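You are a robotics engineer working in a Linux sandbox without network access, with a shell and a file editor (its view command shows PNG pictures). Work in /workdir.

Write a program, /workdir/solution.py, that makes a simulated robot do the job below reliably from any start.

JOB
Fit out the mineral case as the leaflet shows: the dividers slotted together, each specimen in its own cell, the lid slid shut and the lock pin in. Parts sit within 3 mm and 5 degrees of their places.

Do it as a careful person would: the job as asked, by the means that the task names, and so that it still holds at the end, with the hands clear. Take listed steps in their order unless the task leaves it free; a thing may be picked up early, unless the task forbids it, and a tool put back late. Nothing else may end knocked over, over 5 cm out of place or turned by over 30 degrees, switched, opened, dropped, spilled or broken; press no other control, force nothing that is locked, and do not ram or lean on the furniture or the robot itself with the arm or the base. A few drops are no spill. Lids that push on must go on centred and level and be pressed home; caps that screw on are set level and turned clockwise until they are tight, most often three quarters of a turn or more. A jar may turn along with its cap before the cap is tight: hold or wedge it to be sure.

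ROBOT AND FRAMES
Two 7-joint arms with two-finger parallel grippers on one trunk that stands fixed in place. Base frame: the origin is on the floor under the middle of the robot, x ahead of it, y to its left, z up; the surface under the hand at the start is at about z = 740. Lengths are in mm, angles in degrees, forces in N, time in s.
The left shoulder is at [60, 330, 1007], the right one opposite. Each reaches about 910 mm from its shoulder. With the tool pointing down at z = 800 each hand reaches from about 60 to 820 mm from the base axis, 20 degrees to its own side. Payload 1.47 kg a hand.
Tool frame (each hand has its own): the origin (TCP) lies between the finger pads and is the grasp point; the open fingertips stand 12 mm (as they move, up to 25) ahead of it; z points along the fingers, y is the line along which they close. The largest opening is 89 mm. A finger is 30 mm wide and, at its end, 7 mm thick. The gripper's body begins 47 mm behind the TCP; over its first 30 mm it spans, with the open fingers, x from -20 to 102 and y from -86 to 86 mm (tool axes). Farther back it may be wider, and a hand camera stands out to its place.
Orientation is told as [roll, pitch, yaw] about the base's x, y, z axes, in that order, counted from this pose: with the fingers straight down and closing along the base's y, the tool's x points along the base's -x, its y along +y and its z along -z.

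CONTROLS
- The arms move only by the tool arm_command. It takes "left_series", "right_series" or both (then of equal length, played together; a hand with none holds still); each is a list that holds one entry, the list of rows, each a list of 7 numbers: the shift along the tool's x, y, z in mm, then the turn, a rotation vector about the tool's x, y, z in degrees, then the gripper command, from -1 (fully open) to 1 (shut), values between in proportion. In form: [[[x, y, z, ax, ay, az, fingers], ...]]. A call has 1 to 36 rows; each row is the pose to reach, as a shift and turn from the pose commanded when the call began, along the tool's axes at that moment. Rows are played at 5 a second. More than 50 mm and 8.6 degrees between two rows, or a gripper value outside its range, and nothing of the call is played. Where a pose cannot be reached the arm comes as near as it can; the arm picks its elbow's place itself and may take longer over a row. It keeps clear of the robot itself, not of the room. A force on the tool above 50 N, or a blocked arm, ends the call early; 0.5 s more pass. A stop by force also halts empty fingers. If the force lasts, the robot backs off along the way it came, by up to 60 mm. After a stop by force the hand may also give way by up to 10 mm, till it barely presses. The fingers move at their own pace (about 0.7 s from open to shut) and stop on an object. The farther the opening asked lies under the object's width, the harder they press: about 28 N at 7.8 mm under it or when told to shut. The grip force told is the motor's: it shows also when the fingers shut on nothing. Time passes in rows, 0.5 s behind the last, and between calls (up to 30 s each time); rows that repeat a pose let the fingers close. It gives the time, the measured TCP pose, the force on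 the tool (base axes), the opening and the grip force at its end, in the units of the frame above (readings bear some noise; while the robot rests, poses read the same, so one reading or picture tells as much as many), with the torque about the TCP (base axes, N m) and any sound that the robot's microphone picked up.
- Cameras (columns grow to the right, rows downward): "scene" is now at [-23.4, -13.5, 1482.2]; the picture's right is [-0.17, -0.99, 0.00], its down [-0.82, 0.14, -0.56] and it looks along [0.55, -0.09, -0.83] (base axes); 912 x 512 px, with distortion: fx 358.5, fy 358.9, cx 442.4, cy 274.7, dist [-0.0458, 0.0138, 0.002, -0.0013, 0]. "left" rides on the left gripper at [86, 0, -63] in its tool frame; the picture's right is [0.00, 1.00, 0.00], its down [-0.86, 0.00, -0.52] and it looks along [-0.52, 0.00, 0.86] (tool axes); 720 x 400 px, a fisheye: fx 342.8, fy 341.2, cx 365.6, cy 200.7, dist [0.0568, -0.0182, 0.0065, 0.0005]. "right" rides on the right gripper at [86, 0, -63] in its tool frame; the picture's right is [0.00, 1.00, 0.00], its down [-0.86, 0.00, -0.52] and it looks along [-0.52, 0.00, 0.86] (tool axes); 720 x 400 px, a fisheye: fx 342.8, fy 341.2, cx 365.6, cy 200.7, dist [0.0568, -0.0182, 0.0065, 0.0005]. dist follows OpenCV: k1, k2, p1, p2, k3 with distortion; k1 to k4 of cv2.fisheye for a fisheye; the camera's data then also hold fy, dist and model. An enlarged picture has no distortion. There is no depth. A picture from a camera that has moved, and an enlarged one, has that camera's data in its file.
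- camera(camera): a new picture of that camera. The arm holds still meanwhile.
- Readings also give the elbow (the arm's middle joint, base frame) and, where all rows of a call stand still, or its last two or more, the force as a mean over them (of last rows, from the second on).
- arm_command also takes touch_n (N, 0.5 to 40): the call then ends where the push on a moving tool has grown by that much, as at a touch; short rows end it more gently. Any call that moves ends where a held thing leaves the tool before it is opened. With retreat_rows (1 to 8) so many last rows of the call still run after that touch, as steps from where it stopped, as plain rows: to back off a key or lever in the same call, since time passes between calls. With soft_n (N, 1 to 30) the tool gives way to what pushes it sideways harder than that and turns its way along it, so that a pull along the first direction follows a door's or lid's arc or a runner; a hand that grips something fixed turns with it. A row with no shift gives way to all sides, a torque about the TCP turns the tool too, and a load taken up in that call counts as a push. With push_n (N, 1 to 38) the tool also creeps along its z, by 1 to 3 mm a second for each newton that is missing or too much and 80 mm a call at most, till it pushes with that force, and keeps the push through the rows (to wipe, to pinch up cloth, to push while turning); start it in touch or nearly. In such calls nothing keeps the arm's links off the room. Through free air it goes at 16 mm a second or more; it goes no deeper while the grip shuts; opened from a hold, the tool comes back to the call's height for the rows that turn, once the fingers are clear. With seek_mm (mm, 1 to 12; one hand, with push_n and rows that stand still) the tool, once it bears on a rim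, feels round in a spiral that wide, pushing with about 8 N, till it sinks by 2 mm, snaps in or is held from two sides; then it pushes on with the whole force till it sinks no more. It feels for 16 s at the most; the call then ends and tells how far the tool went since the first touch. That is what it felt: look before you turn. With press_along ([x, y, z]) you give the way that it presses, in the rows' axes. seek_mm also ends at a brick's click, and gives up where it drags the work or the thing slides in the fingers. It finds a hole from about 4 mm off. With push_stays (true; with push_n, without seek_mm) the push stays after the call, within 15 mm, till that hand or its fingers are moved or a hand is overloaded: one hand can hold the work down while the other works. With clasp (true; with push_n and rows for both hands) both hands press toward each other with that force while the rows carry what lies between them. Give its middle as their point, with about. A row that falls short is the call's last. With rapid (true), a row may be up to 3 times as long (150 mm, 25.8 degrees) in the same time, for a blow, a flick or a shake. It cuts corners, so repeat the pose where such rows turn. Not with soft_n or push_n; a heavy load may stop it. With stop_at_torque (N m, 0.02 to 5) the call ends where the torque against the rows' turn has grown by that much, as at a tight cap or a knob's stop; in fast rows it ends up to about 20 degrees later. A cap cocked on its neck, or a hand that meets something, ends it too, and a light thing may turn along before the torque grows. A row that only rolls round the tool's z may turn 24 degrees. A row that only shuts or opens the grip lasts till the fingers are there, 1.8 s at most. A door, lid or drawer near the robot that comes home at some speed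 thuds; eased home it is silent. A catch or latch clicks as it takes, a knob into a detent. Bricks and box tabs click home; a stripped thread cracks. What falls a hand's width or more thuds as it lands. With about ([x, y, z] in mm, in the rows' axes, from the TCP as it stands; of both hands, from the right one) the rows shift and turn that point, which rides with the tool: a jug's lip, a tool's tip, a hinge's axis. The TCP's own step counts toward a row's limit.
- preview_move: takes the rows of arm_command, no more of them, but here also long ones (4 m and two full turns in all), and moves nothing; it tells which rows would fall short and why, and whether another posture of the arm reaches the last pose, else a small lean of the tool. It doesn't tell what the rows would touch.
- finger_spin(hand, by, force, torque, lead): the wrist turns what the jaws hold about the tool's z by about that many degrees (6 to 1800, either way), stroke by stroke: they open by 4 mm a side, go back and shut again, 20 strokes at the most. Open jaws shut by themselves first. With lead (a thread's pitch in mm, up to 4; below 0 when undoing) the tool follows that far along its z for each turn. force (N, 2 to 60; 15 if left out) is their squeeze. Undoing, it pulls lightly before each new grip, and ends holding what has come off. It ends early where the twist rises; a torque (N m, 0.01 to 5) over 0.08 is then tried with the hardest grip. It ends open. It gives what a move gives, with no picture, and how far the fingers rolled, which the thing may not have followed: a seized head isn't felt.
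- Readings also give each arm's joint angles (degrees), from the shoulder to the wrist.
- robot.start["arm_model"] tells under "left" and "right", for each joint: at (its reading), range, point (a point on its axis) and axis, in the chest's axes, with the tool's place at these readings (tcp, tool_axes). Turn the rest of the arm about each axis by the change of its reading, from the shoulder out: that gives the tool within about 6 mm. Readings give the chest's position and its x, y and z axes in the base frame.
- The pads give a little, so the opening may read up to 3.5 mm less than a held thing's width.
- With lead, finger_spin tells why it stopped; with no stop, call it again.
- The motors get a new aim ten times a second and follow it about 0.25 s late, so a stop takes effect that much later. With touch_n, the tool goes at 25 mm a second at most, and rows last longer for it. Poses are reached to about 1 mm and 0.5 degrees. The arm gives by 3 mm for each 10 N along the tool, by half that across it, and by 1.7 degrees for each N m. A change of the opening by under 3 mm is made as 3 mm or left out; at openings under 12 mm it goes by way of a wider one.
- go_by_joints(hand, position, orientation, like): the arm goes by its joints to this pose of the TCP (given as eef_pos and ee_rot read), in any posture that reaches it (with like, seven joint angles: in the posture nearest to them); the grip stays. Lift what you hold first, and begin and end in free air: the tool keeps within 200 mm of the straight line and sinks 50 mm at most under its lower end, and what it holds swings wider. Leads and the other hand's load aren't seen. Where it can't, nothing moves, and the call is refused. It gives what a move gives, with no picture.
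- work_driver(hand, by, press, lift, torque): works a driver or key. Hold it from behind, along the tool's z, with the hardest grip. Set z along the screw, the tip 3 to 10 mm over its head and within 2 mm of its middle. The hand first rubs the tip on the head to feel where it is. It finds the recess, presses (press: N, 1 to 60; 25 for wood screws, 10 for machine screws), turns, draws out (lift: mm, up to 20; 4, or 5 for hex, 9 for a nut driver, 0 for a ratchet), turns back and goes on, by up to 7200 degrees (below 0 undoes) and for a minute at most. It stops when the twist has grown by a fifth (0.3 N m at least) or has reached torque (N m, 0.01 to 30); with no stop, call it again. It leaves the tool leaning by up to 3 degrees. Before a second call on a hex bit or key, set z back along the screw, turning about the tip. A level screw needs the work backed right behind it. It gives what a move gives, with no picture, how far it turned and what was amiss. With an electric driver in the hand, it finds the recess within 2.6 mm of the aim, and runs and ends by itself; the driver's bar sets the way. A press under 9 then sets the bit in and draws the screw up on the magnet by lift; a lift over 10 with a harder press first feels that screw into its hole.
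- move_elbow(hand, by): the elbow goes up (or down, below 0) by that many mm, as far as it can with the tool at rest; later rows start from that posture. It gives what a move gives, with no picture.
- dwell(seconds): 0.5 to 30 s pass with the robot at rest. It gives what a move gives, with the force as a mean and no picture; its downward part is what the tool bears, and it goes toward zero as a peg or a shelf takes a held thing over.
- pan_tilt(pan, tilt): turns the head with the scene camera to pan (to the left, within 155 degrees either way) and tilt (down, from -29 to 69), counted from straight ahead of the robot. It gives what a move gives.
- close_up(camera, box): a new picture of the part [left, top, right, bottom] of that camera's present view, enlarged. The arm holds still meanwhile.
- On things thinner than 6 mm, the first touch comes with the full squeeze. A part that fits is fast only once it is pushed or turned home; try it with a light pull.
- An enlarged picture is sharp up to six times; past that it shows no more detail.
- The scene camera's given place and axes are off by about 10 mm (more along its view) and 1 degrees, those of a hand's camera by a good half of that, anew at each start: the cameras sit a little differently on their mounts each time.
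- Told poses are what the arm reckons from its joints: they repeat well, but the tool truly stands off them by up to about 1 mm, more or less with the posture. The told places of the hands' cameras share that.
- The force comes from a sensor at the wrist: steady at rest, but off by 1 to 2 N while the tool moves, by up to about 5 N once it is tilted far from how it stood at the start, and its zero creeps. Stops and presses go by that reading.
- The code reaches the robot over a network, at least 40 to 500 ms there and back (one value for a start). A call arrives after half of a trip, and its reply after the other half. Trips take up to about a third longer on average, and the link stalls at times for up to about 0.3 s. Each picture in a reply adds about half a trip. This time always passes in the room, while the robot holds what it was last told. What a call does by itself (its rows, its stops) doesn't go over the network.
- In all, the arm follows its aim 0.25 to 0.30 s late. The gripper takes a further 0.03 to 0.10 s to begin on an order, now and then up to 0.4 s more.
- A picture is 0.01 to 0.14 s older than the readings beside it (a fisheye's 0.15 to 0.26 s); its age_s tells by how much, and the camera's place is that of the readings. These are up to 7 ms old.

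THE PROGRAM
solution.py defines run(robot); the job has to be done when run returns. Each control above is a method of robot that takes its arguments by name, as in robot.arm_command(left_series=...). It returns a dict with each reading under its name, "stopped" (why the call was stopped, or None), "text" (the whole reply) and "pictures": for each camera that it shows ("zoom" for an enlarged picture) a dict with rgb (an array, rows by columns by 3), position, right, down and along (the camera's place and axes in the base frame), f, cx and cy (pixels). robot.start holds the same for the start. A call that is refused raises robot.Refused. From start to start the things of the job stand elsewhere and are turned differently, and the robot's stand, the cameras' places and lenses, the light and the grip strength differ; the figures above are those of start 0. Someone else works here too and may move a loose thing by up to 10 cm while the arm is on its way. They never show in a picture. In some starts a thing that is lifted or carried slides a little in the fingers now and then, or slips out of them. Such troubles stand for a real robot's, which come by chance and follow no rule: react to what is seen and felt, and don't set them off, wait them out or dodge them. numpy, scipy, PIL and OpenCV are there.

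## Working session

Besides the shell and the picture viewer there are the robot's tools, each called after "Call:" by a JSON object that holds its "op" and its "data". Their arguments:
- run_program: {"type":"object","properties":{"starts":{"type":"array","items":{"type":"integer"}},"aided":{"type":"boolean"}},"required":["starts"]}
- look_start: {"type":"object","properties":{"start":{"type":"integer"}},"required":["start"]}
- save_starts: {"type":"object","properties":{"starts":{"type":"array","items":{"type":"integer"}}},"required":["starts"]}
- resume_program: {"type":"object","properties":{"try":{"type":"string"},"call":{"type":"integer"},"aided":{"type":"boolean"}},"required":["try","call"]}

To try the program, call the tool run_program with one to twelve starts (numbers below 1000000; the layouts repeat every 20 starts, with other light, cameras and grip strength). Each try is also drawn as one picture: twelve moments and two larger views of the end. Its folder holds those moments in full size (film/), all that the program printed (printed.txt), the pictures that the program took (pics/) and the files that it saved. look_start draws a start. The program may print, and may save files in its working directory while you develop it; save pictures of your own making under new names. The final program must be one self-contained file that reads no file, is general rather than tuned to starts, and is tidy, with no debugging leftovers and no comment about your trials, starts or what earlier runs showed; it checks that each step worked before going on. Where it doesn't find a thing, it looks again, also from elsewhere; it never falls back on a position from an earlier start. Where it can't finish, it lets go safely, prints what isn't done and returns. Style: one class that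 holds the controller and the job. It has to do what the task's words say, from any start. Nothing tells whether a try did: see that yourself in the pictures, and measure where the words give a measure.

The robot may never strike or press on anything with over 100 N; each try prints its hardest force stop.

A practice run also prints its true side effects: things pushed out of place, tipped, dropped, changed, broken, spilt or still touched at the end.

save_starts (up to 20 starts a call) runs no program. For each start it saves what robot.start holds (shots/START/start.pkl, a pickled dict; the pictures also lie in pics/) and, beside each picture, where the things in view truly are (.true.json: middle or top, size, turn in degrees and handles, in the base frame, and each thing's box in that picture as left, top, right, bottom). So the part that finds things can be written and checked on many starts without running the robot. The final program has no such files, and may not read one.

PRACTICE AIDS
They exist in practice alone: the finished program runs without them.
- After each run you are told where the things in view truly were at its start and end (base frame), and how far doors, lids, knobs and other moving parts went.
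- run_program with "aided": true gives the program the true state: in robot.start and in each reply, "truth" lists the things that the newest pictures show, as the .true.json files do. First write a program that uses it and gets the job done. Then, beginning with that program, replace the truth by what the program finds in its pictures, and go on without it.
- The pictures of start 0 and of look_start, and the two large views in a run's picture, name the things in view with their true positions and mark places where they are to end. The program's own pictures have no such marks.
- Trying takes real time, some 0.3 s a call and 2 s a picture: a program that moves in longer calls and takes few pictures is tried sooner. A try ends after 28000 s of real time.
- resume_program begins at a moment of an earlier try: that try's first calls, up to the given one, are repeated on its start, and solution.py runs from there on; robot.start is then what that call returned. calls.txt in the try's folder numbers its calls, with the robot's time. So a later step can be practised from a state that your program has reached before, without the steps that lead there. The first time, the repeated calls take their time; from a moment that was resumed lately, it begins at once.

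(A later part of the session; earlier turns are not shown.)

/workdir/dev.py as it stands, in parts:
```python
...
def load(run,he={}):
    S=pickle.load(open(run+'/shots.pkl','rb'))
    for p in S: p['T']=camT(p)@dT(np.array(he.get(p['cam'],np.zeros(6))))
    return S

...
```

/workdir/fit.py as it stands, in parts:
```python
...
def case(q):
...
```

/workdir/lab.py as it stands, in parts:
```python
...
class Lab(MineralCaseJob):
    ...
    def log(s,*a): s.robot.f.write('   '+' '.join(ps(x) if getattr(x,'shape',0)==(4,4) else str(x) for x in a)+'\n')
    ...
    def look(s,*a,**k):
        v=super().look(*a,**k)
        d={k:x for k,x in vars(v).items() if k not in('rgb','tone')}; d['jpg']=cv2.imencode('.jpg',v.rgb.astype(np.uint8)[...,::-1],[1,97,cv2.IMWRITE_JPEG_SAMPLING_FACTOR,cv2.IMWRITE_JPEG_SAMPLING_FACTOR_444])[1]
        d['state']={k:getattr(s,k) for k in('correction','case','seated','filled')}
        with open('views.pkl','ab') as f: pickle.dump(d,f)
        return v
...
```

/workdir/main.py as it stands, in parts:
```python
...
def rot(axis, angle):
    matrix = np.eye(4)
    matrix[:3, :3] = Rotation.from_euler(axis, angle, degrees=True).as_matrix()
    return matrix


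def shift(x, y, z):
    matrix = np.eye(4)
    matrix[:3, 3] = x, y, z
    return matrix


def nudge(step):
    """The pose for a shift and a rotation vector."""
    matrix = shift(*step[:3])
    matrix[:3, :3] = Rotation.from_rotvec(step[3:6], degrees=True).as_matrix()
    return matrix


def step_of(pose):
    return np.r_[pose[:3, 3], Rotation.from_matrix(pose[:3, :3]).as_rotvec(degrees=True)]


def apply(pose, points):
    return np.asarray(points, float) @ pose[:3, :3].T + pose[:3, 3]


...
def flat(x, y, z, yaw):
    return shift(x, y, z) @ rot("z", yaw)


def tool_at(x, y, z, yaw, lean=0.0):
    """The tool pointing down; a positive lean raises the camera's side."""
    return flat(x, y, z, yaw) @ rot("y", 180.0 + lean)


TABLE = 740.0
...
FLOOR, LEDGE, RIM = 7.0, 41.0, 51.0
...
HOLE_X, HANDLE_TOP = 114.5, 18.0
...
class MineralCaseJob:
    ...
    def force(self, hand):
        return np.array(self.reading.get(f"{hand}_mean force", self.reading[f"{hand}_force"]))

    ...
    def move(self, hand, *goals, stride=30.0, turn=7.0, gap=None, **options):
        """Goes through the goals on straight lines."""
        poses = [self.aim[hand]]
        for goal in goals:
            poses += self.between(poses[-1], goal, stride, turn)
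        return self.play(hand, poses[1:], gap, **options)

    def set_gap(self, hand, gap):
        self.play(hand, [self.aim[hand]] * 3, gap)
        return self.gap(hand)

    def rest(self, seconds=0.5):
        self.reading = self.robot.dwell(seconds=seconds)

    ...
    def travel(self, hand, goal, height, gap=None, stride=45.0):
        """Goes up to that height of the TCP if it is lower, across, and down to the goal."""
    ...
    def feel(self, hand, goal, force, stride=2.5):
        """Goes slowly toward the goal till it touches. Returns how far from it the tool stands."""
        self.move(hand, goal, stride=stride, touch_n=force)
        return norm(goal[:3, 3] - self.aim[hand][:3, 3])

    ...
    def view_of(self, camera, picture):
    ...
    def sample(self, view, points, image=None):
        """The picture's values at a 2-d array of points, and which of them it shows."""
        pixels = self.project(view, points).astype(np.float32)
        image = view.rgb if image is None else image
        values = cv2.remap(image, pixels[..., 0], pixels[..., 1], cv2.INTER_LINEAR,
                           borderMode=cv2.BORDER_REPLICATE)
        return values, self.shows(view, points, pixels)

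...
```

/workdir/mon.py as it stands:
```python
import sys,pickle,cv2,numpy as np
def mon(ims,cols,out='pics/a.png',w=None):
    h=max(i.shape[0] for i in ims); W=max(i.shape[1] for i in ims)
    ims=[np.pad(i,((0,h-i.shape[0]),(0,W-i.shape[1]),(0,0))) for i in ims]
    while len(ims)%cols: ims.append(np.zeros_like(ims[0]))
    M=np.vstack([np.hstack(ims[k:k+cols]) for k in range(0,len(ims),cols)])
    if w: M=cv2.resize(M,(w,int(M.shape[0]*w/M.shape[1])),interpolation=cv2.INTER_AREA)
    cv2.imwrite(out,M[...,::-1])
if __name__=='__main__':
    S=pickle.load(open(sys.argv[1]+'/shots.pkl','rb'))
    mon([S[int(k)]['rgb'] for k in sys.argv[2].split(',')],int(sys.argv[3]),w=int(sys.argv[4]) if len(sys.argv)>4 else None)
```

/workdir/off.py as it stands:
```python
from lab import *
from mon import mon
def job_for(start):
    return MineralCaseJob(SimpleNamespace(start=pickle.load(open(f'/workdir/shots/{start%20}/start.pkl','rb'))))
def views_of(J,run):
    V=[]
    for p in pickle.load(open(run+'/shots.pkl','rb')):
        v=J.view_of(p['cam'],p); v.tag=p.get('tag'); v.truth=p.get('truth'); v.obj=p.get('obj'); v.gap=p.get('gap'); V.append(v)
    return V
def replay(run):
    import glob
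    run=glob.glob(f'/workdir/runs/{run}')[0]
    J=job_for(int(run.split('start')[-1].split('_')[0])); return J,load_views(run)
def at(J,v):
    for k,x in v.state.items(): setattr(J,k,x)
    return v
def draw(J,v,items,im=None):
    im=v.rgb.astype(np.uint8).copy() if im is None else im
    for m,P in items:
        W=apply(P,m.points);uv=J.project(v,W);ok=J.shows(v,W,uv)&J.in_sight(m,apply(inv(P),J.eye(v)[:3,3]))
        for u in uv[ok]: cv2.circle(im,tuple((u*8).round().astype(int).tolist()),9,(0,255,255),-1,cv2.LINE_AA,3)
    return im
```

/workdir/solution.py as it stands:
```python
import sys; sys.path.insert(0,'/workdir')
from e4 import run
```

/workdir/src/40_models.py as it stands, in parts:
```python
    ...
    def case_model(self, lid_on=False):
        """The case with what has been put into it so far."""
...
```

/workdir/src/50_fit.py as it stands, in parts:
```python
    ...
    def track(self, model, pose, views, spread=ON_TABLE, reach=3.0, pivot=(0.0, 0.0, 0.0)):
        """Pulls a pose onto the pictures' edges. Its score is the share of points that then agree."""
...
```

Call:
{"op": "resume_program", "data": {"try": "008_start5", "call": 88}}

```text
start 5: the program ran to its end; ended at 203 s after 21 calls; force stops 0; side effects: mc lid is still touched; picture: runs/010_start5/film.png
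truly, at the start (base frame, mm): mineral case middle [495.0, -158.0, 765.0], turned -90.0 degrees; short divider middle [340.0, -445.0, 757.0], turned -90.0 degrees; short divider middle [370.0, -445.0, 757.0], turned -90.0 degrees; short divider middle [400.0, -445.0, 757.0], turned -90.0 degrees; long divider middle [430.0, -445.0, 757.0], turned -90.0 degrees; long divider middle [460.0, -445.0, 757.0], turned -90.0 degrees; pyrite specimen middle [460.0, 305.0, 755.0], turned -23.0 degrees; malachite specimen middle [637.0, 327.0, 755.0], turned 160.0 degrees; quartz specimen middle [585.0, 217.0, 755.0], turned -55.0 degrees; garnet specimen middle [339.0, -52.0, 753.0], turned -101.0 degrees; lapis specimen middle [504.0, 65.0, 754.0], turned -87.0 degrees; calcite specimen middle [582.0, 128.0, 753.0], turned -125.0 degrees; obsidian specimen middle [363.0, 296.0, 755.0], turned 169.0 degrees; sulphur specimen middle [343.0, 95.0, 755.0], turned -174.0 degrees; amethyst specimen middle [470.0, 224.0, 755.0], turned -56.0 degrees; galena specimen middle [632.0, -140.0, 754.0], turned 172.0 degrees
truly, at the end (base frame, mm): mineral case middle [495.0, -158.0, 765.0], turned -90.0 degrees; short divider middle [495.0, -209.0, 757.0], turned -180.0 degrees; short divider middle [495.0, -156.0, 757.0], turned 180.0 degrees; short divider middle [495.0, -101.0, 757.0], turned 180.0 degrees; long divider middle [468.0, -155.0, 757.0], turned -90.0 degrees; long divider middle [522.0, -155.0, 757.0], turned -90.0 degrees; pyrite specimen middle [460.0, 305.0, 755.0], turned -23.0 degrees; malachite specimen middle [637.0, 327.0, 755.0], turned 160.0 degrees; quartz specimen middle [585.0, 217.0, 755.0], turned -55.0 degrees; garnet specimen middle [339.0, -52.0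, 753.0], turned -101.0 degrees; lapis specimen middle [504.0, 65.0, 754.0], turned -87.0 degrees; calcite specimen middle [582.0, 128.0, 753.0], turned -125.0 degrees; obsidian specimen middle [363.0, 296.0, 755.0], turned 169.0 degrees; sulphur specimen middle [343.0, 95.0, 755.0], turned -174.0 degrees; amethyst specimen middle [470.0, 224.0, 755.0], turned -56.0 degrees; galena specimen middle [632.0, -140.0, 754.0], turned 172.0 degrees
```

```bash
cd /workdir && ls runs | tail -2; cut -c1-250 runs/010*/log.txt; tail -3 runs/010*/calls.txt
```

```text
009_start5
010_start5
#1 camera right
#2 t171.8 arm_command {'right_series': 23} -> [578.5, -370.6, 921.0] [0.0, -0.4, 5.9] F[0.3, -0.1, -0.1] T[0.02, 0.03, -0.01] gap 36.0 gf 0.0 q[13, 12, -19, 110, 5, 58, 166]  
#3 close_up right
   lid (591.1 -482.4 740.0 | yaw 96.17 tilt 0.0) 0.7378917378917379 351
#4 t174.6 arm_command {'right_series': 5} -> [578.9, -366.9, 790.7] [0.1, 0.1, 6.1] F[0.3, 0.1, -0.2] T[-0.02, 0.02, -0.01] gap 36.0 gf 0.1 q[12, 25, -16, 116, 11, 40, 162]  
#5 t176.6 arm_command {'right_series': 5, 'touch_n': 5} -> [579.3, -366.7, 771.6] [0.1, 0.0, 6.1] F[0.2, 0.0, -0.1] T[-0.01, 0.02, -0.01] gap 36.0 gf 0.0 q[11, 27, -16, 116, 12, 38, 162]  
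   left 0.0
#6 t178.3 arm_command {'right_series': 3} -> [579.2, -366.8, 771.5] [0.1, 0.0, 6.1] F[0.3, -0.4, -0.2] T[-0.04, 0.09, -0.03] gap 16.1 gf 27.6 q[11, 27, -16, 117, 12, 38, 162]  
#7 t180.2 dwell {'seconds': 1} -> [579.1, -366.9, 771.5] [0.1, 0.0, 6.1] F[-0.2, 0.1, -0.2] T[-0.14, -0.09, -0.07] gap 16.1 gf 27.4 q[11, 27, -16, 117, 12, 38, 162]  
#8 camera right
   gripped [ 0.85 -1.46 -2.09 -0.52  0.42 -0.24] 0.8587570621468926 177
#9 close_up scene
#10 t183.5 arm_command {'right_series': 5} -> [578.9, -367.2, 796.1] [0.3, 0.0, 6.1] F[-0.1, 0.0, -1.7] T[0.1, 0.01, -0.01] gap 16.1 gf 28.2 q[12, 24, -17, 116, 11, 41, 162]  
#11 t185.4 dwell {'seconds': 1} -> [579.4, -367.3, 796.1] [0.3, 0.0, 6.1] F[0.0, -0.2, -1.5] T[0.12, 0.01, -0.01] gap 16.1 gf 28.1 q[12, 24, -17, 116, 11, 41, 162]  
#12 camera right
   lifted [ 0.85 -1.46 -2.52 -0.66  0.47 -0.21] 0.847457627118644 177
#13 close_up scene
#14 t188.9 arm_command {'right_series': 5} -> [578.8, -367.6, 841.2] [-0.1, 0.0, 6.1] F[0.2, -0.4, -1.4] T[0.16, 0.04, -0.02] gap 16.1 gf 27.2 q[13, 19, -18, 115, 8, 47, 164]  
#15 t192.8 dwell {'seconds': 3} -> [579.0, -367.9, 841.2] [-0.1, 0.0, 6.1] F[0.1, 0.0, -1.5] T[0.09, 0.02, -0.02] gap 16.1 gf 27.7 q[13, 20, -18, 115, 8, 47, 164]  
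#16 camera right
   high [ 0.66 -1.65 -0.82  0.26  0.16 -0.13] 0.8647058823529412 170
#17 close_up scene
#18 t199.6 arm_command {'right_series': 23} -> [496.5, -499.5, 830.9] [0.2, 0.0, 179.9] F[0.2, 0.2, -1.4] T[-0.13, 0.03, 0.0] gap 16.1 gf 27.9 q[-16, 11, -5, 128, 1, 41, -22]  
#19 t201.6 dwell {'seconds': 1} -> [496.3, -499.4, 831.0] [0.2, -0.1, 179.9] F[0.0, 0.0, -1.4] T[-0.11, 0.01, -0.01] gap 16.1 gf 28.1 q[-16, 11, -5, 128, 1, 41, -22]  
#20 camera right
   ready [ 0.69 -0.88 -0.04 -1.56 -0.51 -0.19] 0.7664670658682635 167
#21 close_up scene
107 201.6 s dwell
108 202.0 s camera
109 202.6 s close_up
```

```bash
cd /workdir && python3 - <<'EOF'
from off import *
J,V=replay('010_start5');m=J.models['lid'];grip=tool_at(HOLE_X,0,31,-90)
v=at(J,V[3]);f=J.track(m,flat(591.1,-482.4,740,96.17),[v]);a=draw(J,v,[(m,f.pose)])
v=V[20];f=J.track(m,v.tool@inv(grip),[v],(2,3,2,3,8,2),3,(HOLE_X,0,10));b=draw(J,v,[(m,f.pose),(J.case_model(),J.case)])
mon([cv2.resize(x,None,fx=1.25,fy=1.25) for x in(a,b)]+[V[17].rgb.astype(np.uint8),V[21].rgb.astype(np.uint8)],2)
EOF
```

```text
(no output)
```

View /workdir/pics/a.png

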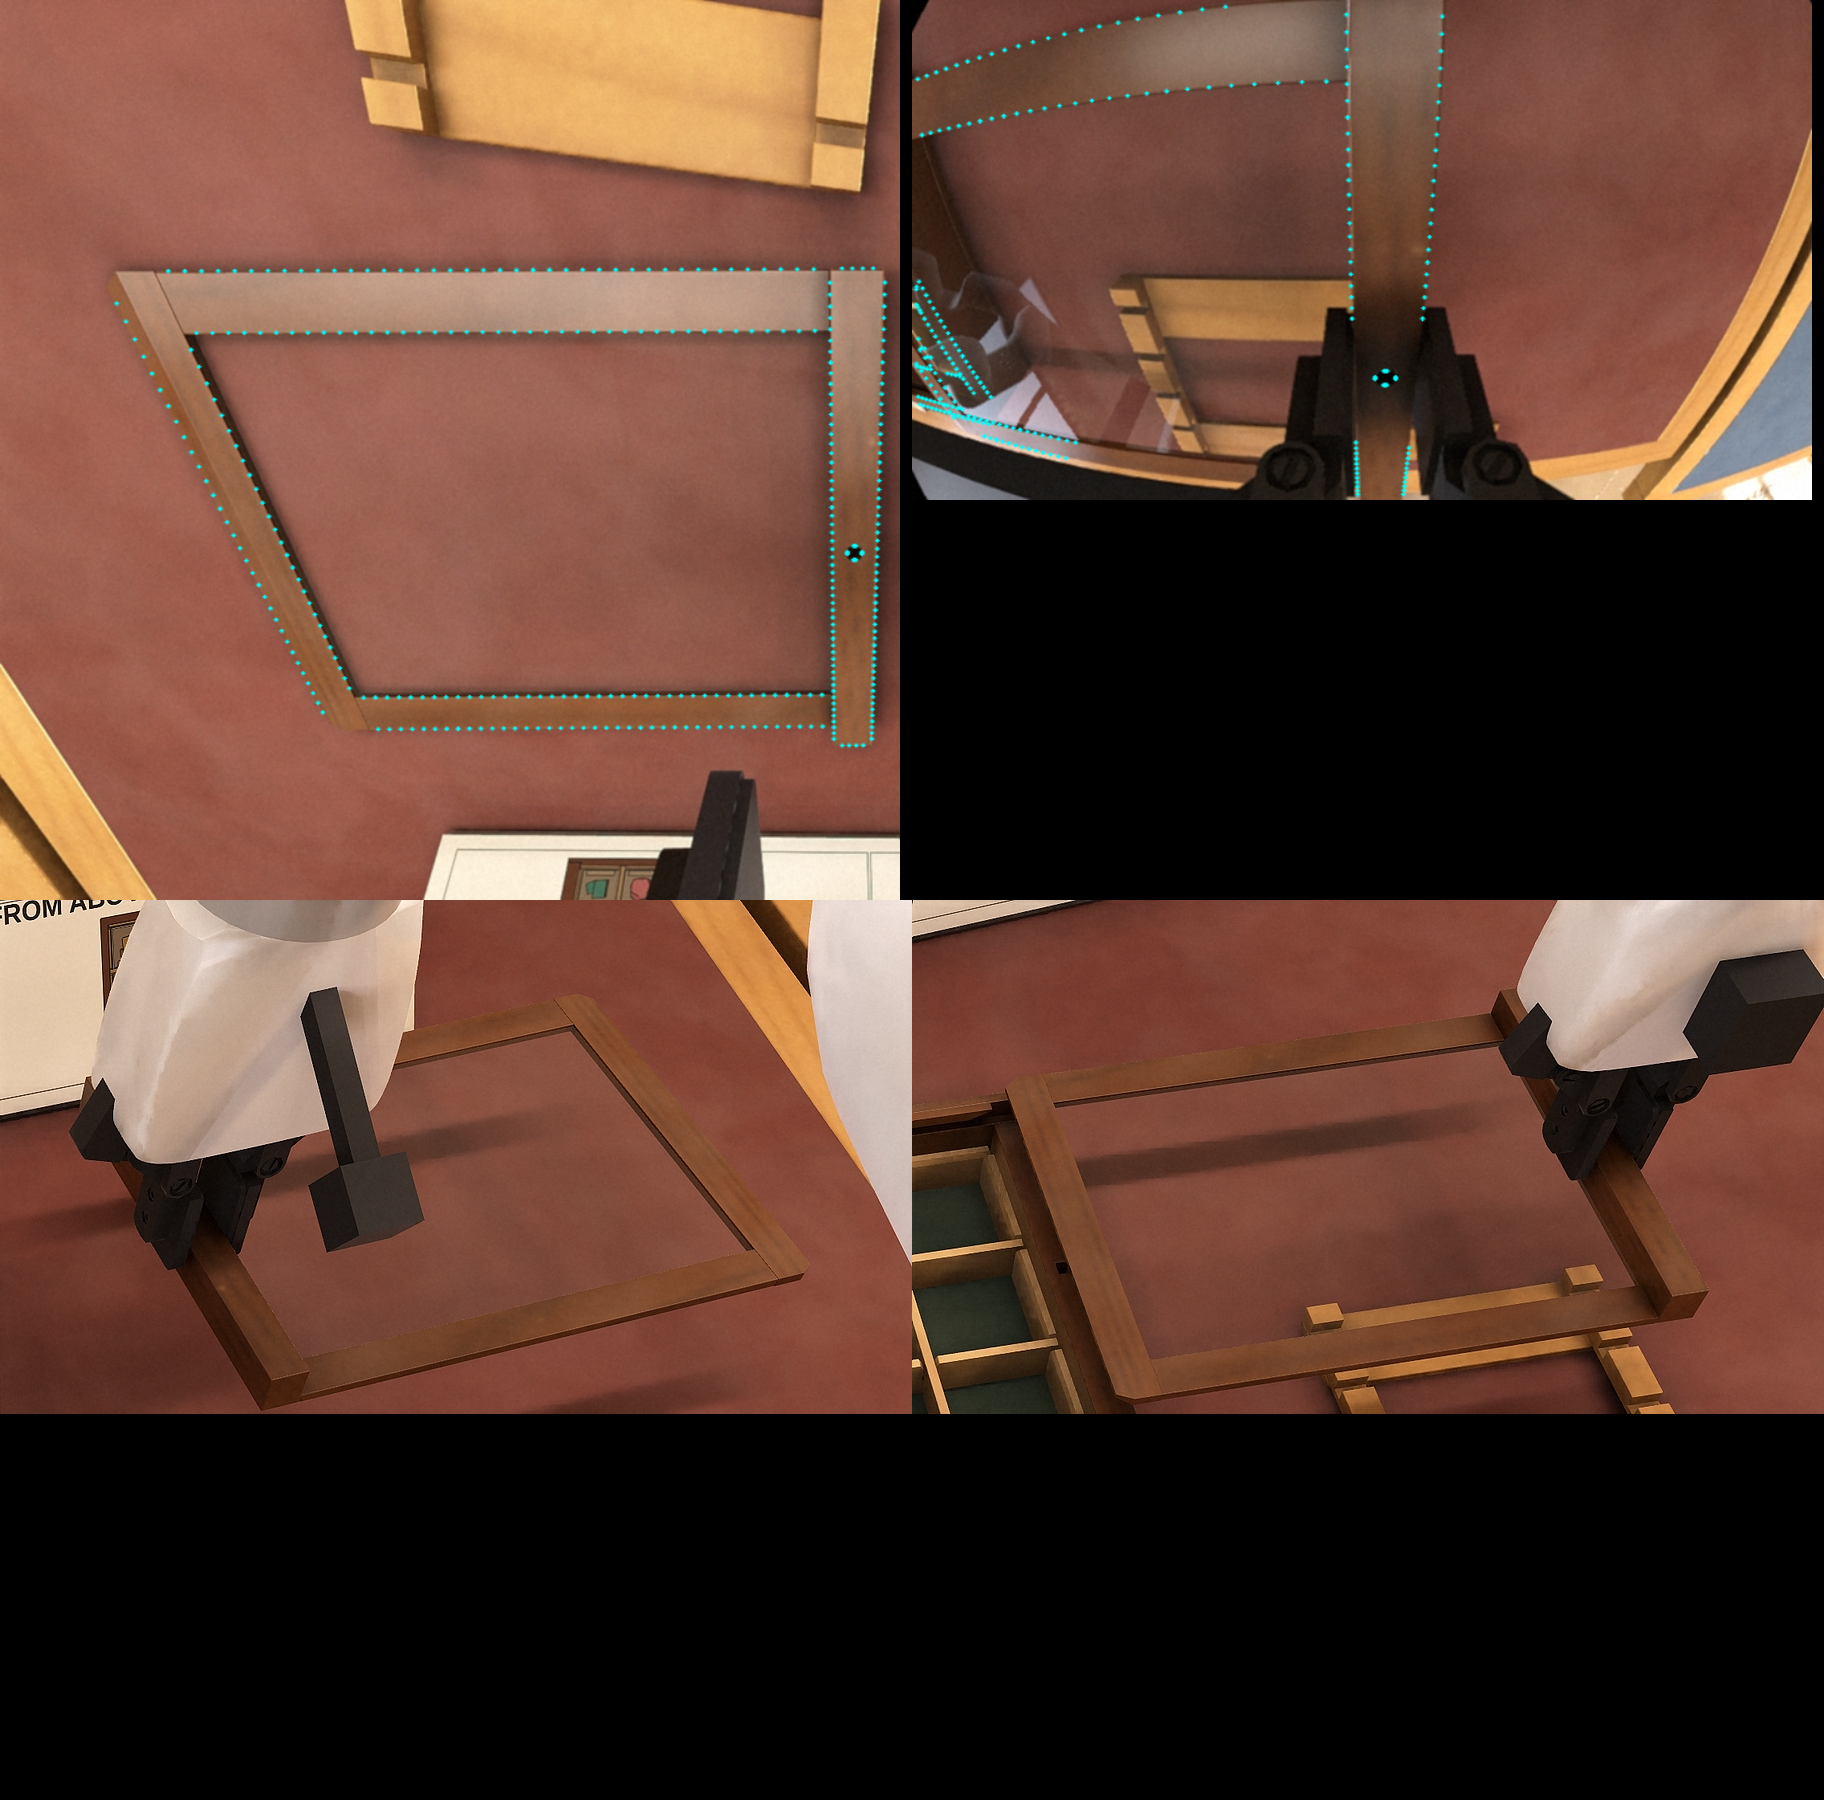

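```bash
cd /workdir && cat > e5.py <<'EOF'
from lab import *
def run(robot):
    J=Lab(robot); h='right'; J.lens=pickle.load(open('/workdir/shots/5/start.pkl','rb'))['pictures']
    J.correction['right']=np.array([-3.79,2.48,4.51,-0.12,0.31,0.24,-0.25]); J.case=flat(494.4,-158.5,TABLE,-90); J.seated=[0,1,2,3,4]
    J.correction['scene']=np.array([7.79,-4.34,0.14,0.51,-0.23,-0.39,0]); J.grip[h]=0
    J.look(h)
    grip=tool_at(HOLE_X,0,6+25,-90)
    def at(x,z,dip): return J.case@shift(x,0,LEDGE+z)@rot('y',-dip)@shift(117,0,0)@grip
    def see(): J.look('scene',apply(J.case,[(90,-100,40),(90,100,40),(170,-100,40),(170,100,60)]))
    J.move(h,at(117,12,1.5)); see()
    for z in (6,3,0,-3): J.move(h,at(117,z,1.5),stride=3); J.rest(0.6)
    see()
    for x,z,d in ((107,-3,1.5),(97,-2,1.2),(80,-1,.8),(50,0,.4),(20,.3,.1),(-20,.4,0),(-60,.4,0),(-100,.4,0),(-125,.4,0)):
        J.feel(h,at(x,z,d),6,5); J.rest(0.6); J.log(x,inv(J.case)[:3,:3]@J.force(h),step_of(inv(at(x,z,d))@J.aim[h]))
        if x in (97,): see()
    J.set_gap(h,36); J.move(h,shift(0,0,70)@J.aim[h]); J.look(h); J.look(h,apply(J.case,[(100,-20,59),(130,20,59)]))
    J.look('scene',apply(J.case,J.case_model().points))
EOF
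sed -i 's/e4/e5/' solution.py
```

```text
(no output)
```

Call:
{"op": "resume_program", "data": {"try": "010_start5", "call": 107}}

```text
start 5: the program ran to its end; ended at 255 s after 36 calls; force stops 0; side effects: none; picture: runs/011_start5/film.png
truly, at the start (base frame, mm): mineral case middle [495.0, -158.0, 765.0], turned -90.0 degrees; short divider middle [340.0, -445.0, 757.0], turned -90.0 degrees; short divider middle [370.0, -445.0, 757.0], turned -90.0 degrees; short divider middle [400.0, -445.0, 757.0], turned -90.0 degrees; long divider middle [430.0, -445.0, 757.0], turned -90.0 degrees; long divider middle [460.0, -445.0, 757.0], turned -90.0 degrees; pyrite specimen middle [460.0, 305.0, 755.0], turned -23.0 degrees; malachite specimen middle [637.0, 327.0, 755.0], turned 160.0 degrees; quartz specimen middle [585.0, 217.0, 755.0], turned -55.0 degrees; garnet specimen middle [339.0, -52.0, 753.0], turned -101.0 degrees; lapis specimen middle [504.0, 65.0, 754.0], turned -87.0 degrees; calcite specimen middle [582.0, 128.0, 753.0], turned -125.0 degrees; obsidian specimen middle [363.0, 296.0, 755.0], turned 169.0 degrees; sulphur specimen middle [343.0, 95.0, 755.0], turned -174.0 degrees; amethyst specimen middle [470.0, 224.0, 755.0], turned -56.0 degrees; galena specimen middle [632.0, -140.0, 754.0], turned 172.0 degrees
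truly, at the end (base frame, mm): mineral case middle [494.0, -152.0, 765.0], turned -90.0 degrees; short divider middle [494.0, -203.0, 757.0], turned -180.0 degrees; short divider middle [494.0, -150.0, 757.0], turned -180.0 degrees; short divider middle [494.0, -95.0, 757.0], turned 180.0 degrees; long divider middle [467.0, -149.0, 757.0], turned -90.0 degrees; long divider middle [521.0, -149.0, 757.0], turned -90.0 degrees; pyrite specimen middle [460.0, 305.0, 755.0], turned -23.0 degrees; malachite specimen middle [637.0, 327.0, 755.0], turned 160.0 degrees; quartz specimen middle [585.0, 217.0, 755.0], turned -55.0 degrees; garnet specimen middle [339.0, -52.0, 753.0], turned -101.0 degrees; lapis specimen middle [504.0, 65.0, 754.0], turned -87.0 degrees; calcite specimen middle [582.0, 128.0, 753.0], turned -125.0 degrees; obsidian specimen middle [363.0, 296.0, 755.0], turned 169.0 degrees; sulphur specimen middle [343.0, 95.0, 755.0], turned -174.0 degrees; amethyst specimen middle [470.0, 224.0, 755.0], turned -56.0 degrees; galena specimen middle [632.0, -140.0, 754.0], turned 172.0 degrees
```

```bash
cd /workdir && grep -E "dwell|^   |stopped" runs/011*/log.txt | cut -c1-200; tail -1 runs/011*/calls.txt; python3 - <<'EOF'
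from off import *
J,V=replay('011_start5');ims=[v.rgb.astype(np.uint8) for v in V.values()][1:]
mon([cv2.resize(i,(int(i.shape[1]*450/i.shape[0]),450)) for i in ims],3,w=1800)
EOF
```

```text
#5 t207.2 dwell {'seconds': 0.6} -> [494.6, -507.2, 824.1] [1.5, 0.2, -179.9] F[0.0, 0.1, -1.3] T[-0.11, 0.0, -0.01] gap 16.1 gf 27.8 q[-16, 12, -5, 128, 0, 39, -22]  
#7 t209.8 dwell {'seconds': 0.6} -> [494.4, -507.0, 820.9] [1.5, 0.2, -179.9] F[0.0, 0.1, -1.4] T[-0.12, 0.0, -0.01] gap 16.1 gf 28.0 q[-16, 12, -5, 129, 0, 39, -22]  
#9 t212.7 dwell {'seconds': 0.6} -> [494.9, -507.3, 818.4] [1.5, 0.2, -179.9] F[0.3, 0.1, -1.4] T[-0.12, 0.04, -0.01] gap 16.1 gf 27.9 q[-16, 12, -5, 129, 0, 38, -22]  
#11 t215.7 dwell {'seconds': 0.6} -> [494.5, -506.8, 815.0] [1.3, 0.2, -179.9] F[-0.1, -0.2, -0.5] T[0.13, -0.06, -0.01] gap 16.1 gf 27.7 q[-17, 13, -5, 129, 0, 38, -22]  
#14 t219.2 dwell {'seconds': 0.6} -> [494.4, -497.1, 815.5] [1.5, 0.3, -179.9] F[0.1, -0.1, -1.1] T[-0.03, -0.02, -0.02] gap 16.1 gf 27.7 q[-16, 12, -5, 130, 0, 38, -20]  
   107 [ 0.03  0.29 -1.27] [ 0.  0. -0. -0.  0. -0.]
#16 t222.1 dwell {'seconds': 0.6} -> [494.4, -487.1, 814.8] [1.3, 0.2, -179.9] F[-0.1, 0.0, -0.8] T[0.09, -0.05, 0.04] gap 16.1 gf 28.3 q[-15, 12, -5, 130, 0, 37, -19]  
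   97 [ 0.16  0.14 -1.09] [ 0. -0.  0. -0. -0.  0.]
#19 t226.1 dwell {'seconds': 0.6} -> [494.4, -470.1, 814.3] [0.8, 0.3, -179.8] F[0.7, -0.2, -0.5] T[0.12, 0.08, -0.14] gap 16.1 gf 28.6 q[-14, 11, -4, 131, 0, 37, -18]  
   80 [ 0.15  0.89 -1.06] [ 0. -0.  0. -0. -0.  0.]
#21 t229.8 dwell {'seconds': 0.6} -> [494.4, -440.7, 813.8] [0.3, 0.1, -179.8] F[1.5, -0.1, -1.6] T[-0.11, -0.02, -0.29] gap 16.1 gf 27.6 q[-12, 10, -2, 133, 0, 37, -14]  
   50 [ 0.09  1.28 -1.27] [ 0.  0.  0. -0. -0.  0.]
#23 t233.5 dwell {'seconds': 0.6} -> [494.1, -410.7, 812.9] [0.0, 0.3, -179.8] F[0.8, -0.1, -1.3] T[-0.03, -0.02, -0.2] gap 16.1 gf 27.7 q[-10, 9, -1, 134, 0, 36, -11]  
   20 [ 0.    1.08 -1.36] [ 0.  0.  0. -0. -0.  0.]
#25 t237.5 dwell {'seconds': 0.6} -> [494.1, -370.9, 812.7] [0.0, 0.3, -179.8] F[1.0, 0.0, -0.8] T[-0.05, 0.01, -0.22] gap 16.1 gf 28.0 q[-6, 8, 1, 136, 0, 36, -6]  
   -20 [-0.23  1.18 -1.07] [ 0. -0.  0.  0. -0.  0.]
#27 t241.6 dwell {'seconds': 0.6} -> [493.9, -330.7, 813.1] [0.0, 0.3, -179.9] F[1.1, 0.1, -1.5] T[-0.1, -0.03, -0.26] gap 16.1 gf 28.1 q[-3, 8, 3, 136, -1, 36, 0]  
   -60 [-0.18  1.17 -1.32] [ 0.  0.  0.  0.  0. -0.]
#29 t245.6 dwell {'seconds': 0.6} -> [493.5, -291.2, 812.6] [-0.1, 0.3, -180.0] F[1.3, -0.1, -0.6] T[0.07, -0.06, -0.29] gap 16.1 gf 27.9 q[0, 8, 5, 136, -1, 36, 6]  
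   -100 [ 0.07  1.74 -0.99] [ 0.  0.  0.  0.  0. -0.]
#31 t249.1 dwell {'seconds': 0.6} -> [493.3, -266.5, 812.8] [-0.1, 0.2, -179.7] F[0.6, -3.5, -0.4] T[0.02, -0.07, -0.08] gap 16.1 gf 27.8 q[2, 9, 6, 135, -2, 36, 9]  
   -125 [ 3.9   0.82 -0.45] [ 0.  0.  0.  0.  0. -0.]
143 254.2 s close_up
```

View /workdir/pics/a.png

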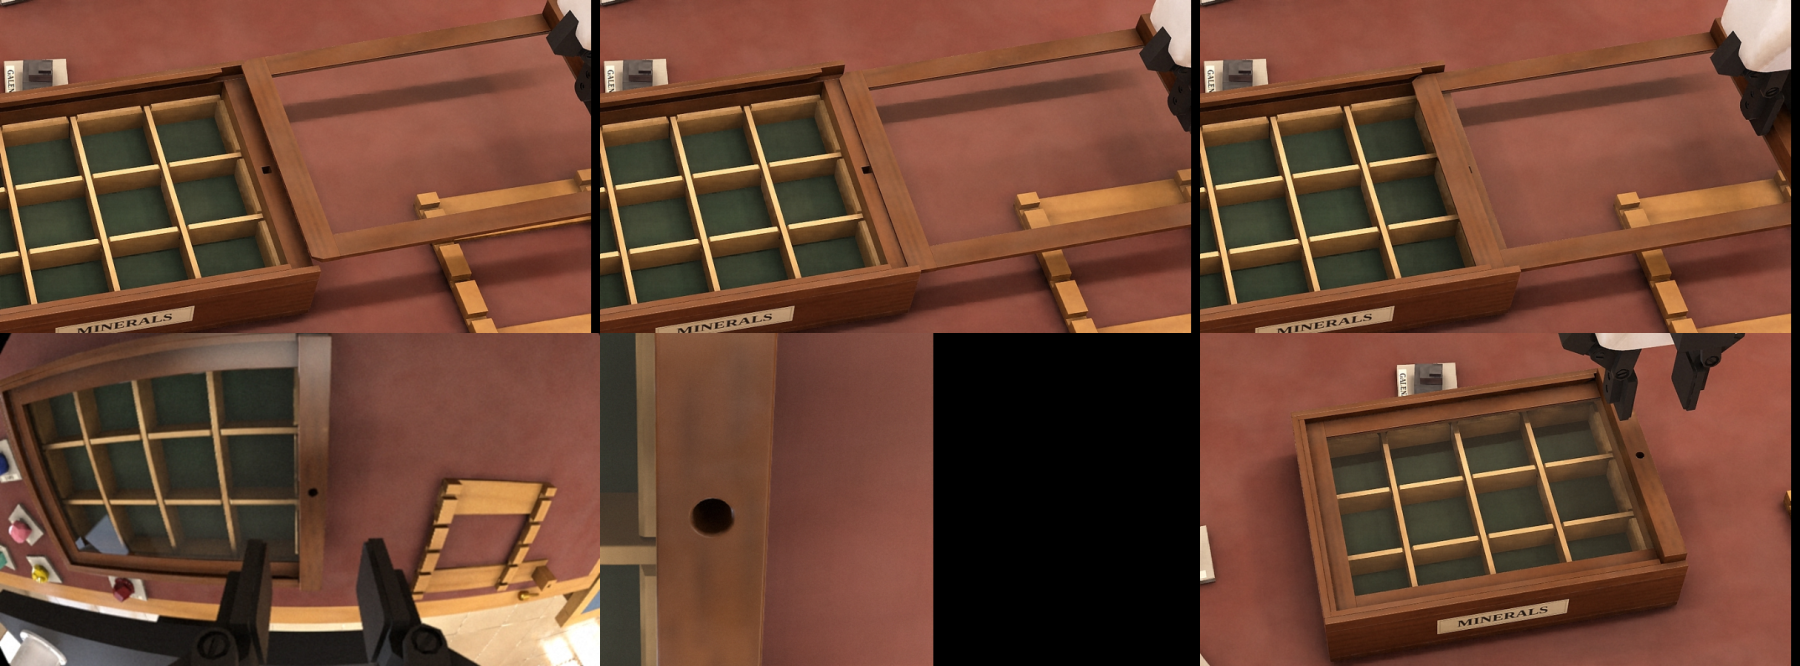

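```bash
cd /workdir
cat > e6.py <<'EOF'
from lab import *
def prep(robot):
    J=Lab(robot); h='right'; J.lens=pickle.load(open('/workdir/shots/5/start.pkl','rb'))['pictures']
    J.correction['right']=np.array([-3.79,2.48,4.51,-0.12,0.31,0.24,-0.25]); J.case=flat(494.4,-158.5,TABLE,-90); J.seated=[0,1,2,3,4]
    J.correction['scene']=np.array([7.79,-4.34,0.14,0.51,-0.23,-0.39,0]); J.look(h); return J
def run(robot):
    J=prep(robot); h='right'
    X=np.array([300,-590,747.]); box=X+np.array([[a,b,0] for a in(-35,35) for b in(-35,35)])
    for yaw,z in ((90,850),(180,850),(240,850),(20,850),(180,810)):
        J.travel(h,tool_at(X[0],X[1],z,yaw),850,gap=60); J.look(h,box)
    grip=tool_at(-118,0,RIM-10+25,90)
    J.travel(h,shift(0,0,20)@J.case@grip,850,gap=25); J.feel(h,J.case@grip,5,4); J.set_gap(h,0); J.look(h)
    goal=flat(420,-215,TABLE,-125)
    for k in range(1,5):
        C=J.case@nudge(step_of(inv(J.case)@goal)*k/4); J.move(h,C@grip,stride=6,turn=2); J.rest(.6)
    J.look(h); J.set_gap(h,25); J.move(h,shift(0,0,100)@J.aim[h])
EOF
sed -i 's/e5/e6/' solution.py
```

```text
(no output)
```

Call:
{"op": "resume_program", "data": {"try": "008_start5", "call": 88}}

```text
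start 5: the program ran to its end; ended at 222 s after 26 calls; force stops 0; side effects: none; picture: runs/012_start5/film.png
truly, at the start (base frame, mm): mineral case middle [495.0, -158.0, 765.0], turned -90.0 degrees; short divider middle [340.0, -445.0, 757.0], turned -90.0 degrees; short divider middle [370.0, -445.0, 757.0], turned -90.0 degrees; short divider middle [400.0, -445.0, 757.0], turned -90.0 degrees; long divider middle [430.0, -445.0, 757.0], turned -90.0 degrees; long divider middle [460.0, -445.0, 757.0], turned -90.0 degrees; pyrite specimen middle [460.0, 305.0, 755.0], turned -23.0 degrees; malachite specimen middle [637.0, 327.0, 755.0], turned 160.0 degrees; quartz specimen middle [585.0, 217.0, 755.0], turned -55.0 degrees; garnet specimen middle [339.0, -52.0, 753.0], turned -101.0 degrees; lapis specimen middle [504.0, 65.0, 754.0], turned -87.0 degrees; calcite specimen middle [582.0, 128.0, 753.0], turned -125.0 degrees; obsidian specimen middle [363.0, 296.0, 755.0], turned 169.0 degrees; sulphur specimen middle [343.0, 95.0, 755.0], turned -174.0 degrees; amethyst specimen middle [470.0, 224.0, 755.0], turned -56.0 degrees; galena specimen middle [632.0, -140.0, 754.0], turned 172.0 degrees
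truly, at the end (base frame, mm): mineral case middle [422.0, -215.0, 765.0], turned -125.0 degrees; short divider middle [393.0, -257.0, 757.0], turned 145.0 degrees; short divider middle [424.0, -213.0, 757.0], turned 145.0 degrees; short divider middle [455.0, -168.0, 757.0], turned 145.0 degrees; long divider middle [402.0, -197.0, 757.0], turned -125.0 degrees; long divider middle [446.0, -228.0, 757.0], turned -125.0 degrees; pyrite specimen middle [460.0, 305.0, 755.0], turned -23.0 degrees; malachite specimen middle [637.0, 327.0, 755.0], turned 160.0 degrees; quartz specimen middle [585.0, 217.0, 755.0], turned -55.0 degrees; garnet specimen middle [339.0, -52.0, 753.0], turned -101.0 degrees; lapis specimen middle [504.0, 65.0, 754.0], turned -87.0 degrees; calcite specimen middle [582.0, 128.0, 753.0], turned -125.0 degrees; obsidian specimen middle [363.0, 296.0, 755.0], turned 169.0 degrees; sulphur specimen middle [343.0, 95.0, 755.0], turned -174.0 degrees; amethyst specimen middle [470.0, 224.0, 755.0], turned -56.0 degrees; galena specimen middle [632.0, -140.0, 754.0], turned 172.0 degrees
```

```bash
cd /workdir && grep -E "arm_comm|dwell|^   |stopped" runs/012*/log.txt | cut -c1-220; python3 - <<'EOF'
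from off import *
J,V=replay('012_start5');ims=[v.rgb.astype(np.uint8) for v in V.values()][1:6]
mon([cv2.resize(i,(int(i.shape[1]*500/i.shape[0]),500)) for i in ims],3,w=1700)
EOF
```

```text
#2 t170.3 arm_command {'right_series': 12} -> [298.7, -589.4, 847.1] [-0.4, -0.1, 89.8] F[0.1, 0.0, -0.2] T[-0.01, 0.02, -0.01] gap 60.1 gf 0.0 q[-20, -12, -28, 151, -8, 40, 49]  
#4 t175.3 arm_command {'right_series': 13} -> [298.6, -590.1, 849.9] [-0.2, -0.2, 179.8] F[0.0, 0.0, -0.1] T[-0.01, 0.0, -0.01] gap 60.1 gf 0.0 q[-6, -15, -42, 150, -14, 42, -36]  
#6 t178.6 arm_command {'right_series': 8} -> [300.0, -591.3, 850.4] [0.3, 0.2, -120.0] F[0.1, 0.0, -0.4] T[0.0, 0.01, -0.02] gap 60.1 gf 0.0 q[3, -17, -51, 150, -20, 43, -93]  
#8 t185.8 arm_command {'right_series': 28} -> [300.5, -590.4, 849.7] [-0.2, 0.0, 19.8] F[0.2, -0.2, -0.1] T[0.03, 0.03, -0.02] gap 60.1 gf 0.1 q[-30, -12, -18, 150, -6, 41, 117]  
#10 t192.1 arm_command {'right_series': 23} -> [300.3, -589.3, 810.8] [-0.2, 0.1, -179.9] F[0.4, 0.1, 0.1] T[-0.02, 0.06, -0.02] gap 60.1 gf 0.1 q[-5, -7, -43, 152, -8, 33, -42]  
#12 t199.1 arm_command {'right_series': 26} -> [494.4, -41.4, 826.1] [-0.1, 0.0, -0.4] F[0.2, -0.3, -0.2] T[0.03, 0.02, -0.02] gap 24.8 gf 0.1 q[46, 21, -13, 115, 6, 45, -150]  
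#13 t201.0 arm_command {'right_series': 5, 'touch_n': 5} -> [494.7, -41.1, 806.0] [-0.1, 0.0, 0.1] F[0.0, -0.1, -0.2] T[0.01, 0.01, -0.01] gap 24.8 gf 0.0 q[45, 23, -12, 116, 7, 42, -151]  
#14 t202.8 arm_command {'right_series': 3} -> [494.7, -41.0, 806.3] [0.1, -0.1, 0.0] F[0.8, 2.1, -0.2] T[0.01, -0.05, -0.06] gap 8.7 gf 28.5 q[45, 23, -12, 116, 7, 42, -151]  
#16 t205.4 arm_command {'right_series': 5} -> [494.6, -55.3, 806.3] [0.2, -0.1, -8.3] F[0.9, 2.3, -0.3] T[0.05, -0.12, 0.22] gap 8.7 gf 27.9 q[45, 22, -14, 118, 8, 41, -145]  
#17 t206.9 dwell {'seconds': 0.6} -> [494.7, -55.4, 806.3] [0.2, -0.1, -8.3] F[0.1, 1.9, 0.0] T[0.08, -0.03, 0.29] gap 8.7 gf 28.1 q[45, 22, -14, 118, 8, 41, -145]  
#18 t208.9 arm_command {'right_series': 5} -> [493.2, -73.1, 806.4] [0.2, -0.2, -17.1] F[-1.0, 1.4, 0.0] T[0.12, -0.04, 0.18] gap 8.7 gf 27.9 q[46, 20, -15, 120, 8, 40, -138]  
#19 t210.4 dwell {'seconds': 0.6} -> [493.8, -73.1, 806.2] [0.1, -0.2, -17.2] F[-0.6, 0.8, -0.1] T[0.12, 0.11, 0.23] gap 8.7 gf 28.0 q[45, 20, -15, 120, 8, 40, -138]  
#20 t212.3 arm_command {'right_series': 5} -> [491.1, -94.5, 806.2] [0.2, -0.4, -26.1] F[0.6, 1.1, -0.3] T[0.05, -0.1, 0.05] gap 8.7 gf 27.4 q[46, 18, -17, 124, 8, 39, -131]  
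#21 t213.8 dwell {'seconds': 0.6} -> [491.1, -94.5, 806.2] [0.2, -0.4, -26.0] F[0.1, -0.1, -0.2] T[0.05, 0.0, 0.14] gap 8.7 gf 28.0 q[46, 18, -17, 124, 8, 39, -131]  
#22 t215.8 arm_command {'right_series': 5} -> [488.5, -117.7, 806.0] [0.0, -0.4, -34.8] F[1.5, 1.4, -0.2] T[-0.06, -0.32, 0.08] gap 8.7 gf 27.6 q[45, 17, -19, 126, 8, 38, -124]  
#23 t217.3 dwell {'seconds': 0.6} -> [488.5, -117.7, 806.0] [-0.1, -0.4, -34.8] F[1.9, 0.3, -0.1] T[-0.06, -0.27, 0.1] gap 8.7 gf 27.7 q[45, 17, -19, 126, 8, 38, -124]  
#25 t219.8 arm_command {'right_series': 3} -> [488.2, -117.7, 805.9] [-0.1, -0.4, -35.3] F[0.3, 0.2, -0.1] T[-0.03, 0.04, -0.01] gap 24.8 gf 0.0 q[45, 17, -19, 126, 8, 38, -124]  
#26 t221.5 arm_command {'right_series': 4} -> [488.7, -118.2, 905.9] [-0.1, -0.4, -35.3] F[0.0, 0.0, -0.5] T[0.0, 0.01, -0.01] gap 24.8 gf 0.1 q[46, 6, -20, 121, 2, 54, -120]  
```

View /workdir/pics/a.png

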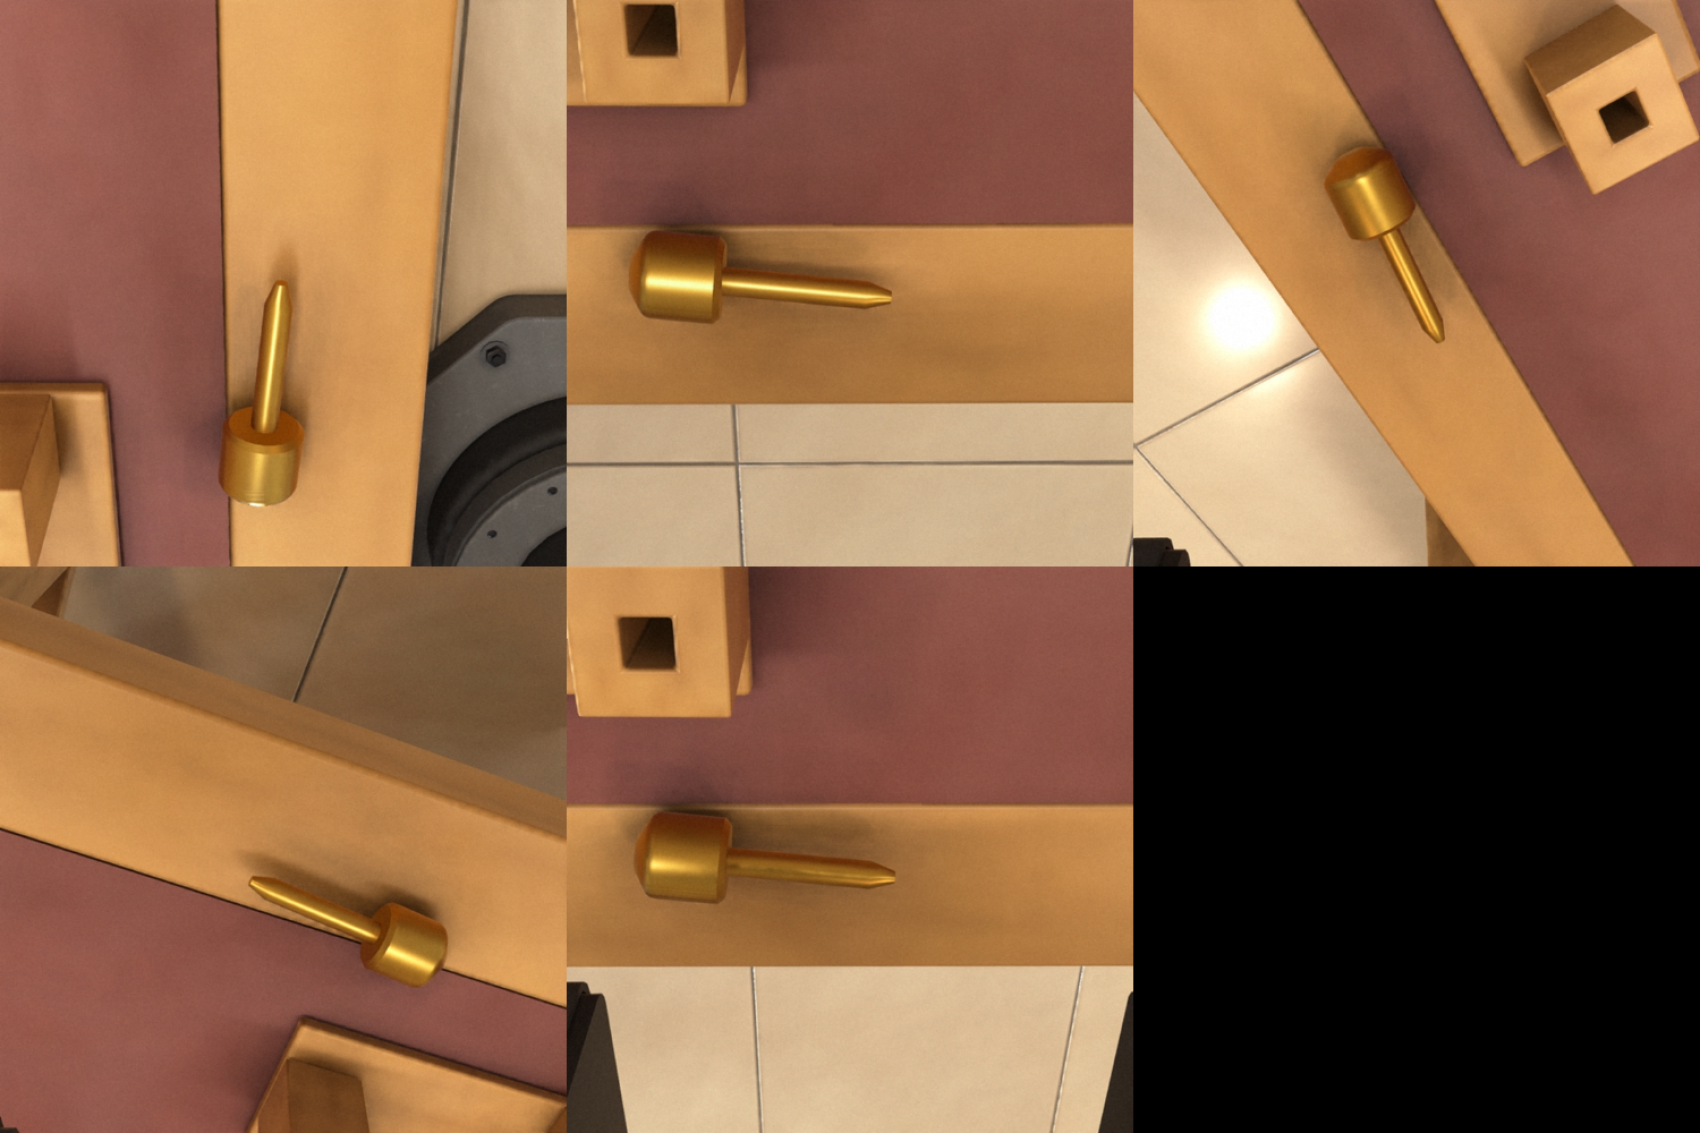

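```bash
cd /workdir
python3 - <<'EOF'
from off import *
ims=[]
for s in (0,2,7,10,12,13,16,19,4):
    J=job_for(s);v=J.view_of('scene',J.lens['scene'])
    ys=np.arange(620,-780,-2.4);xs=np.arange(1000,150,-2.4)
    P=np.stack(np.broadcast_arrays(xs[:,None],ys[None,:],TABLE+5),-1)
    im,_=J.sample(v,P);im=im.clip(0,255).astype(np.uint8).copy()
    for sy in(-330,330): cv2.circle(im,(int((620-sy)/2.4),int((1000-60)/2.4)),int(690/2.4),(0,255,255),1)
    cv2.putText(im,str(s),(5,25),0,1,(255,255,0),2);ims.append(im)
mon(ims,3)
EOF
```

```text
(no output)
```

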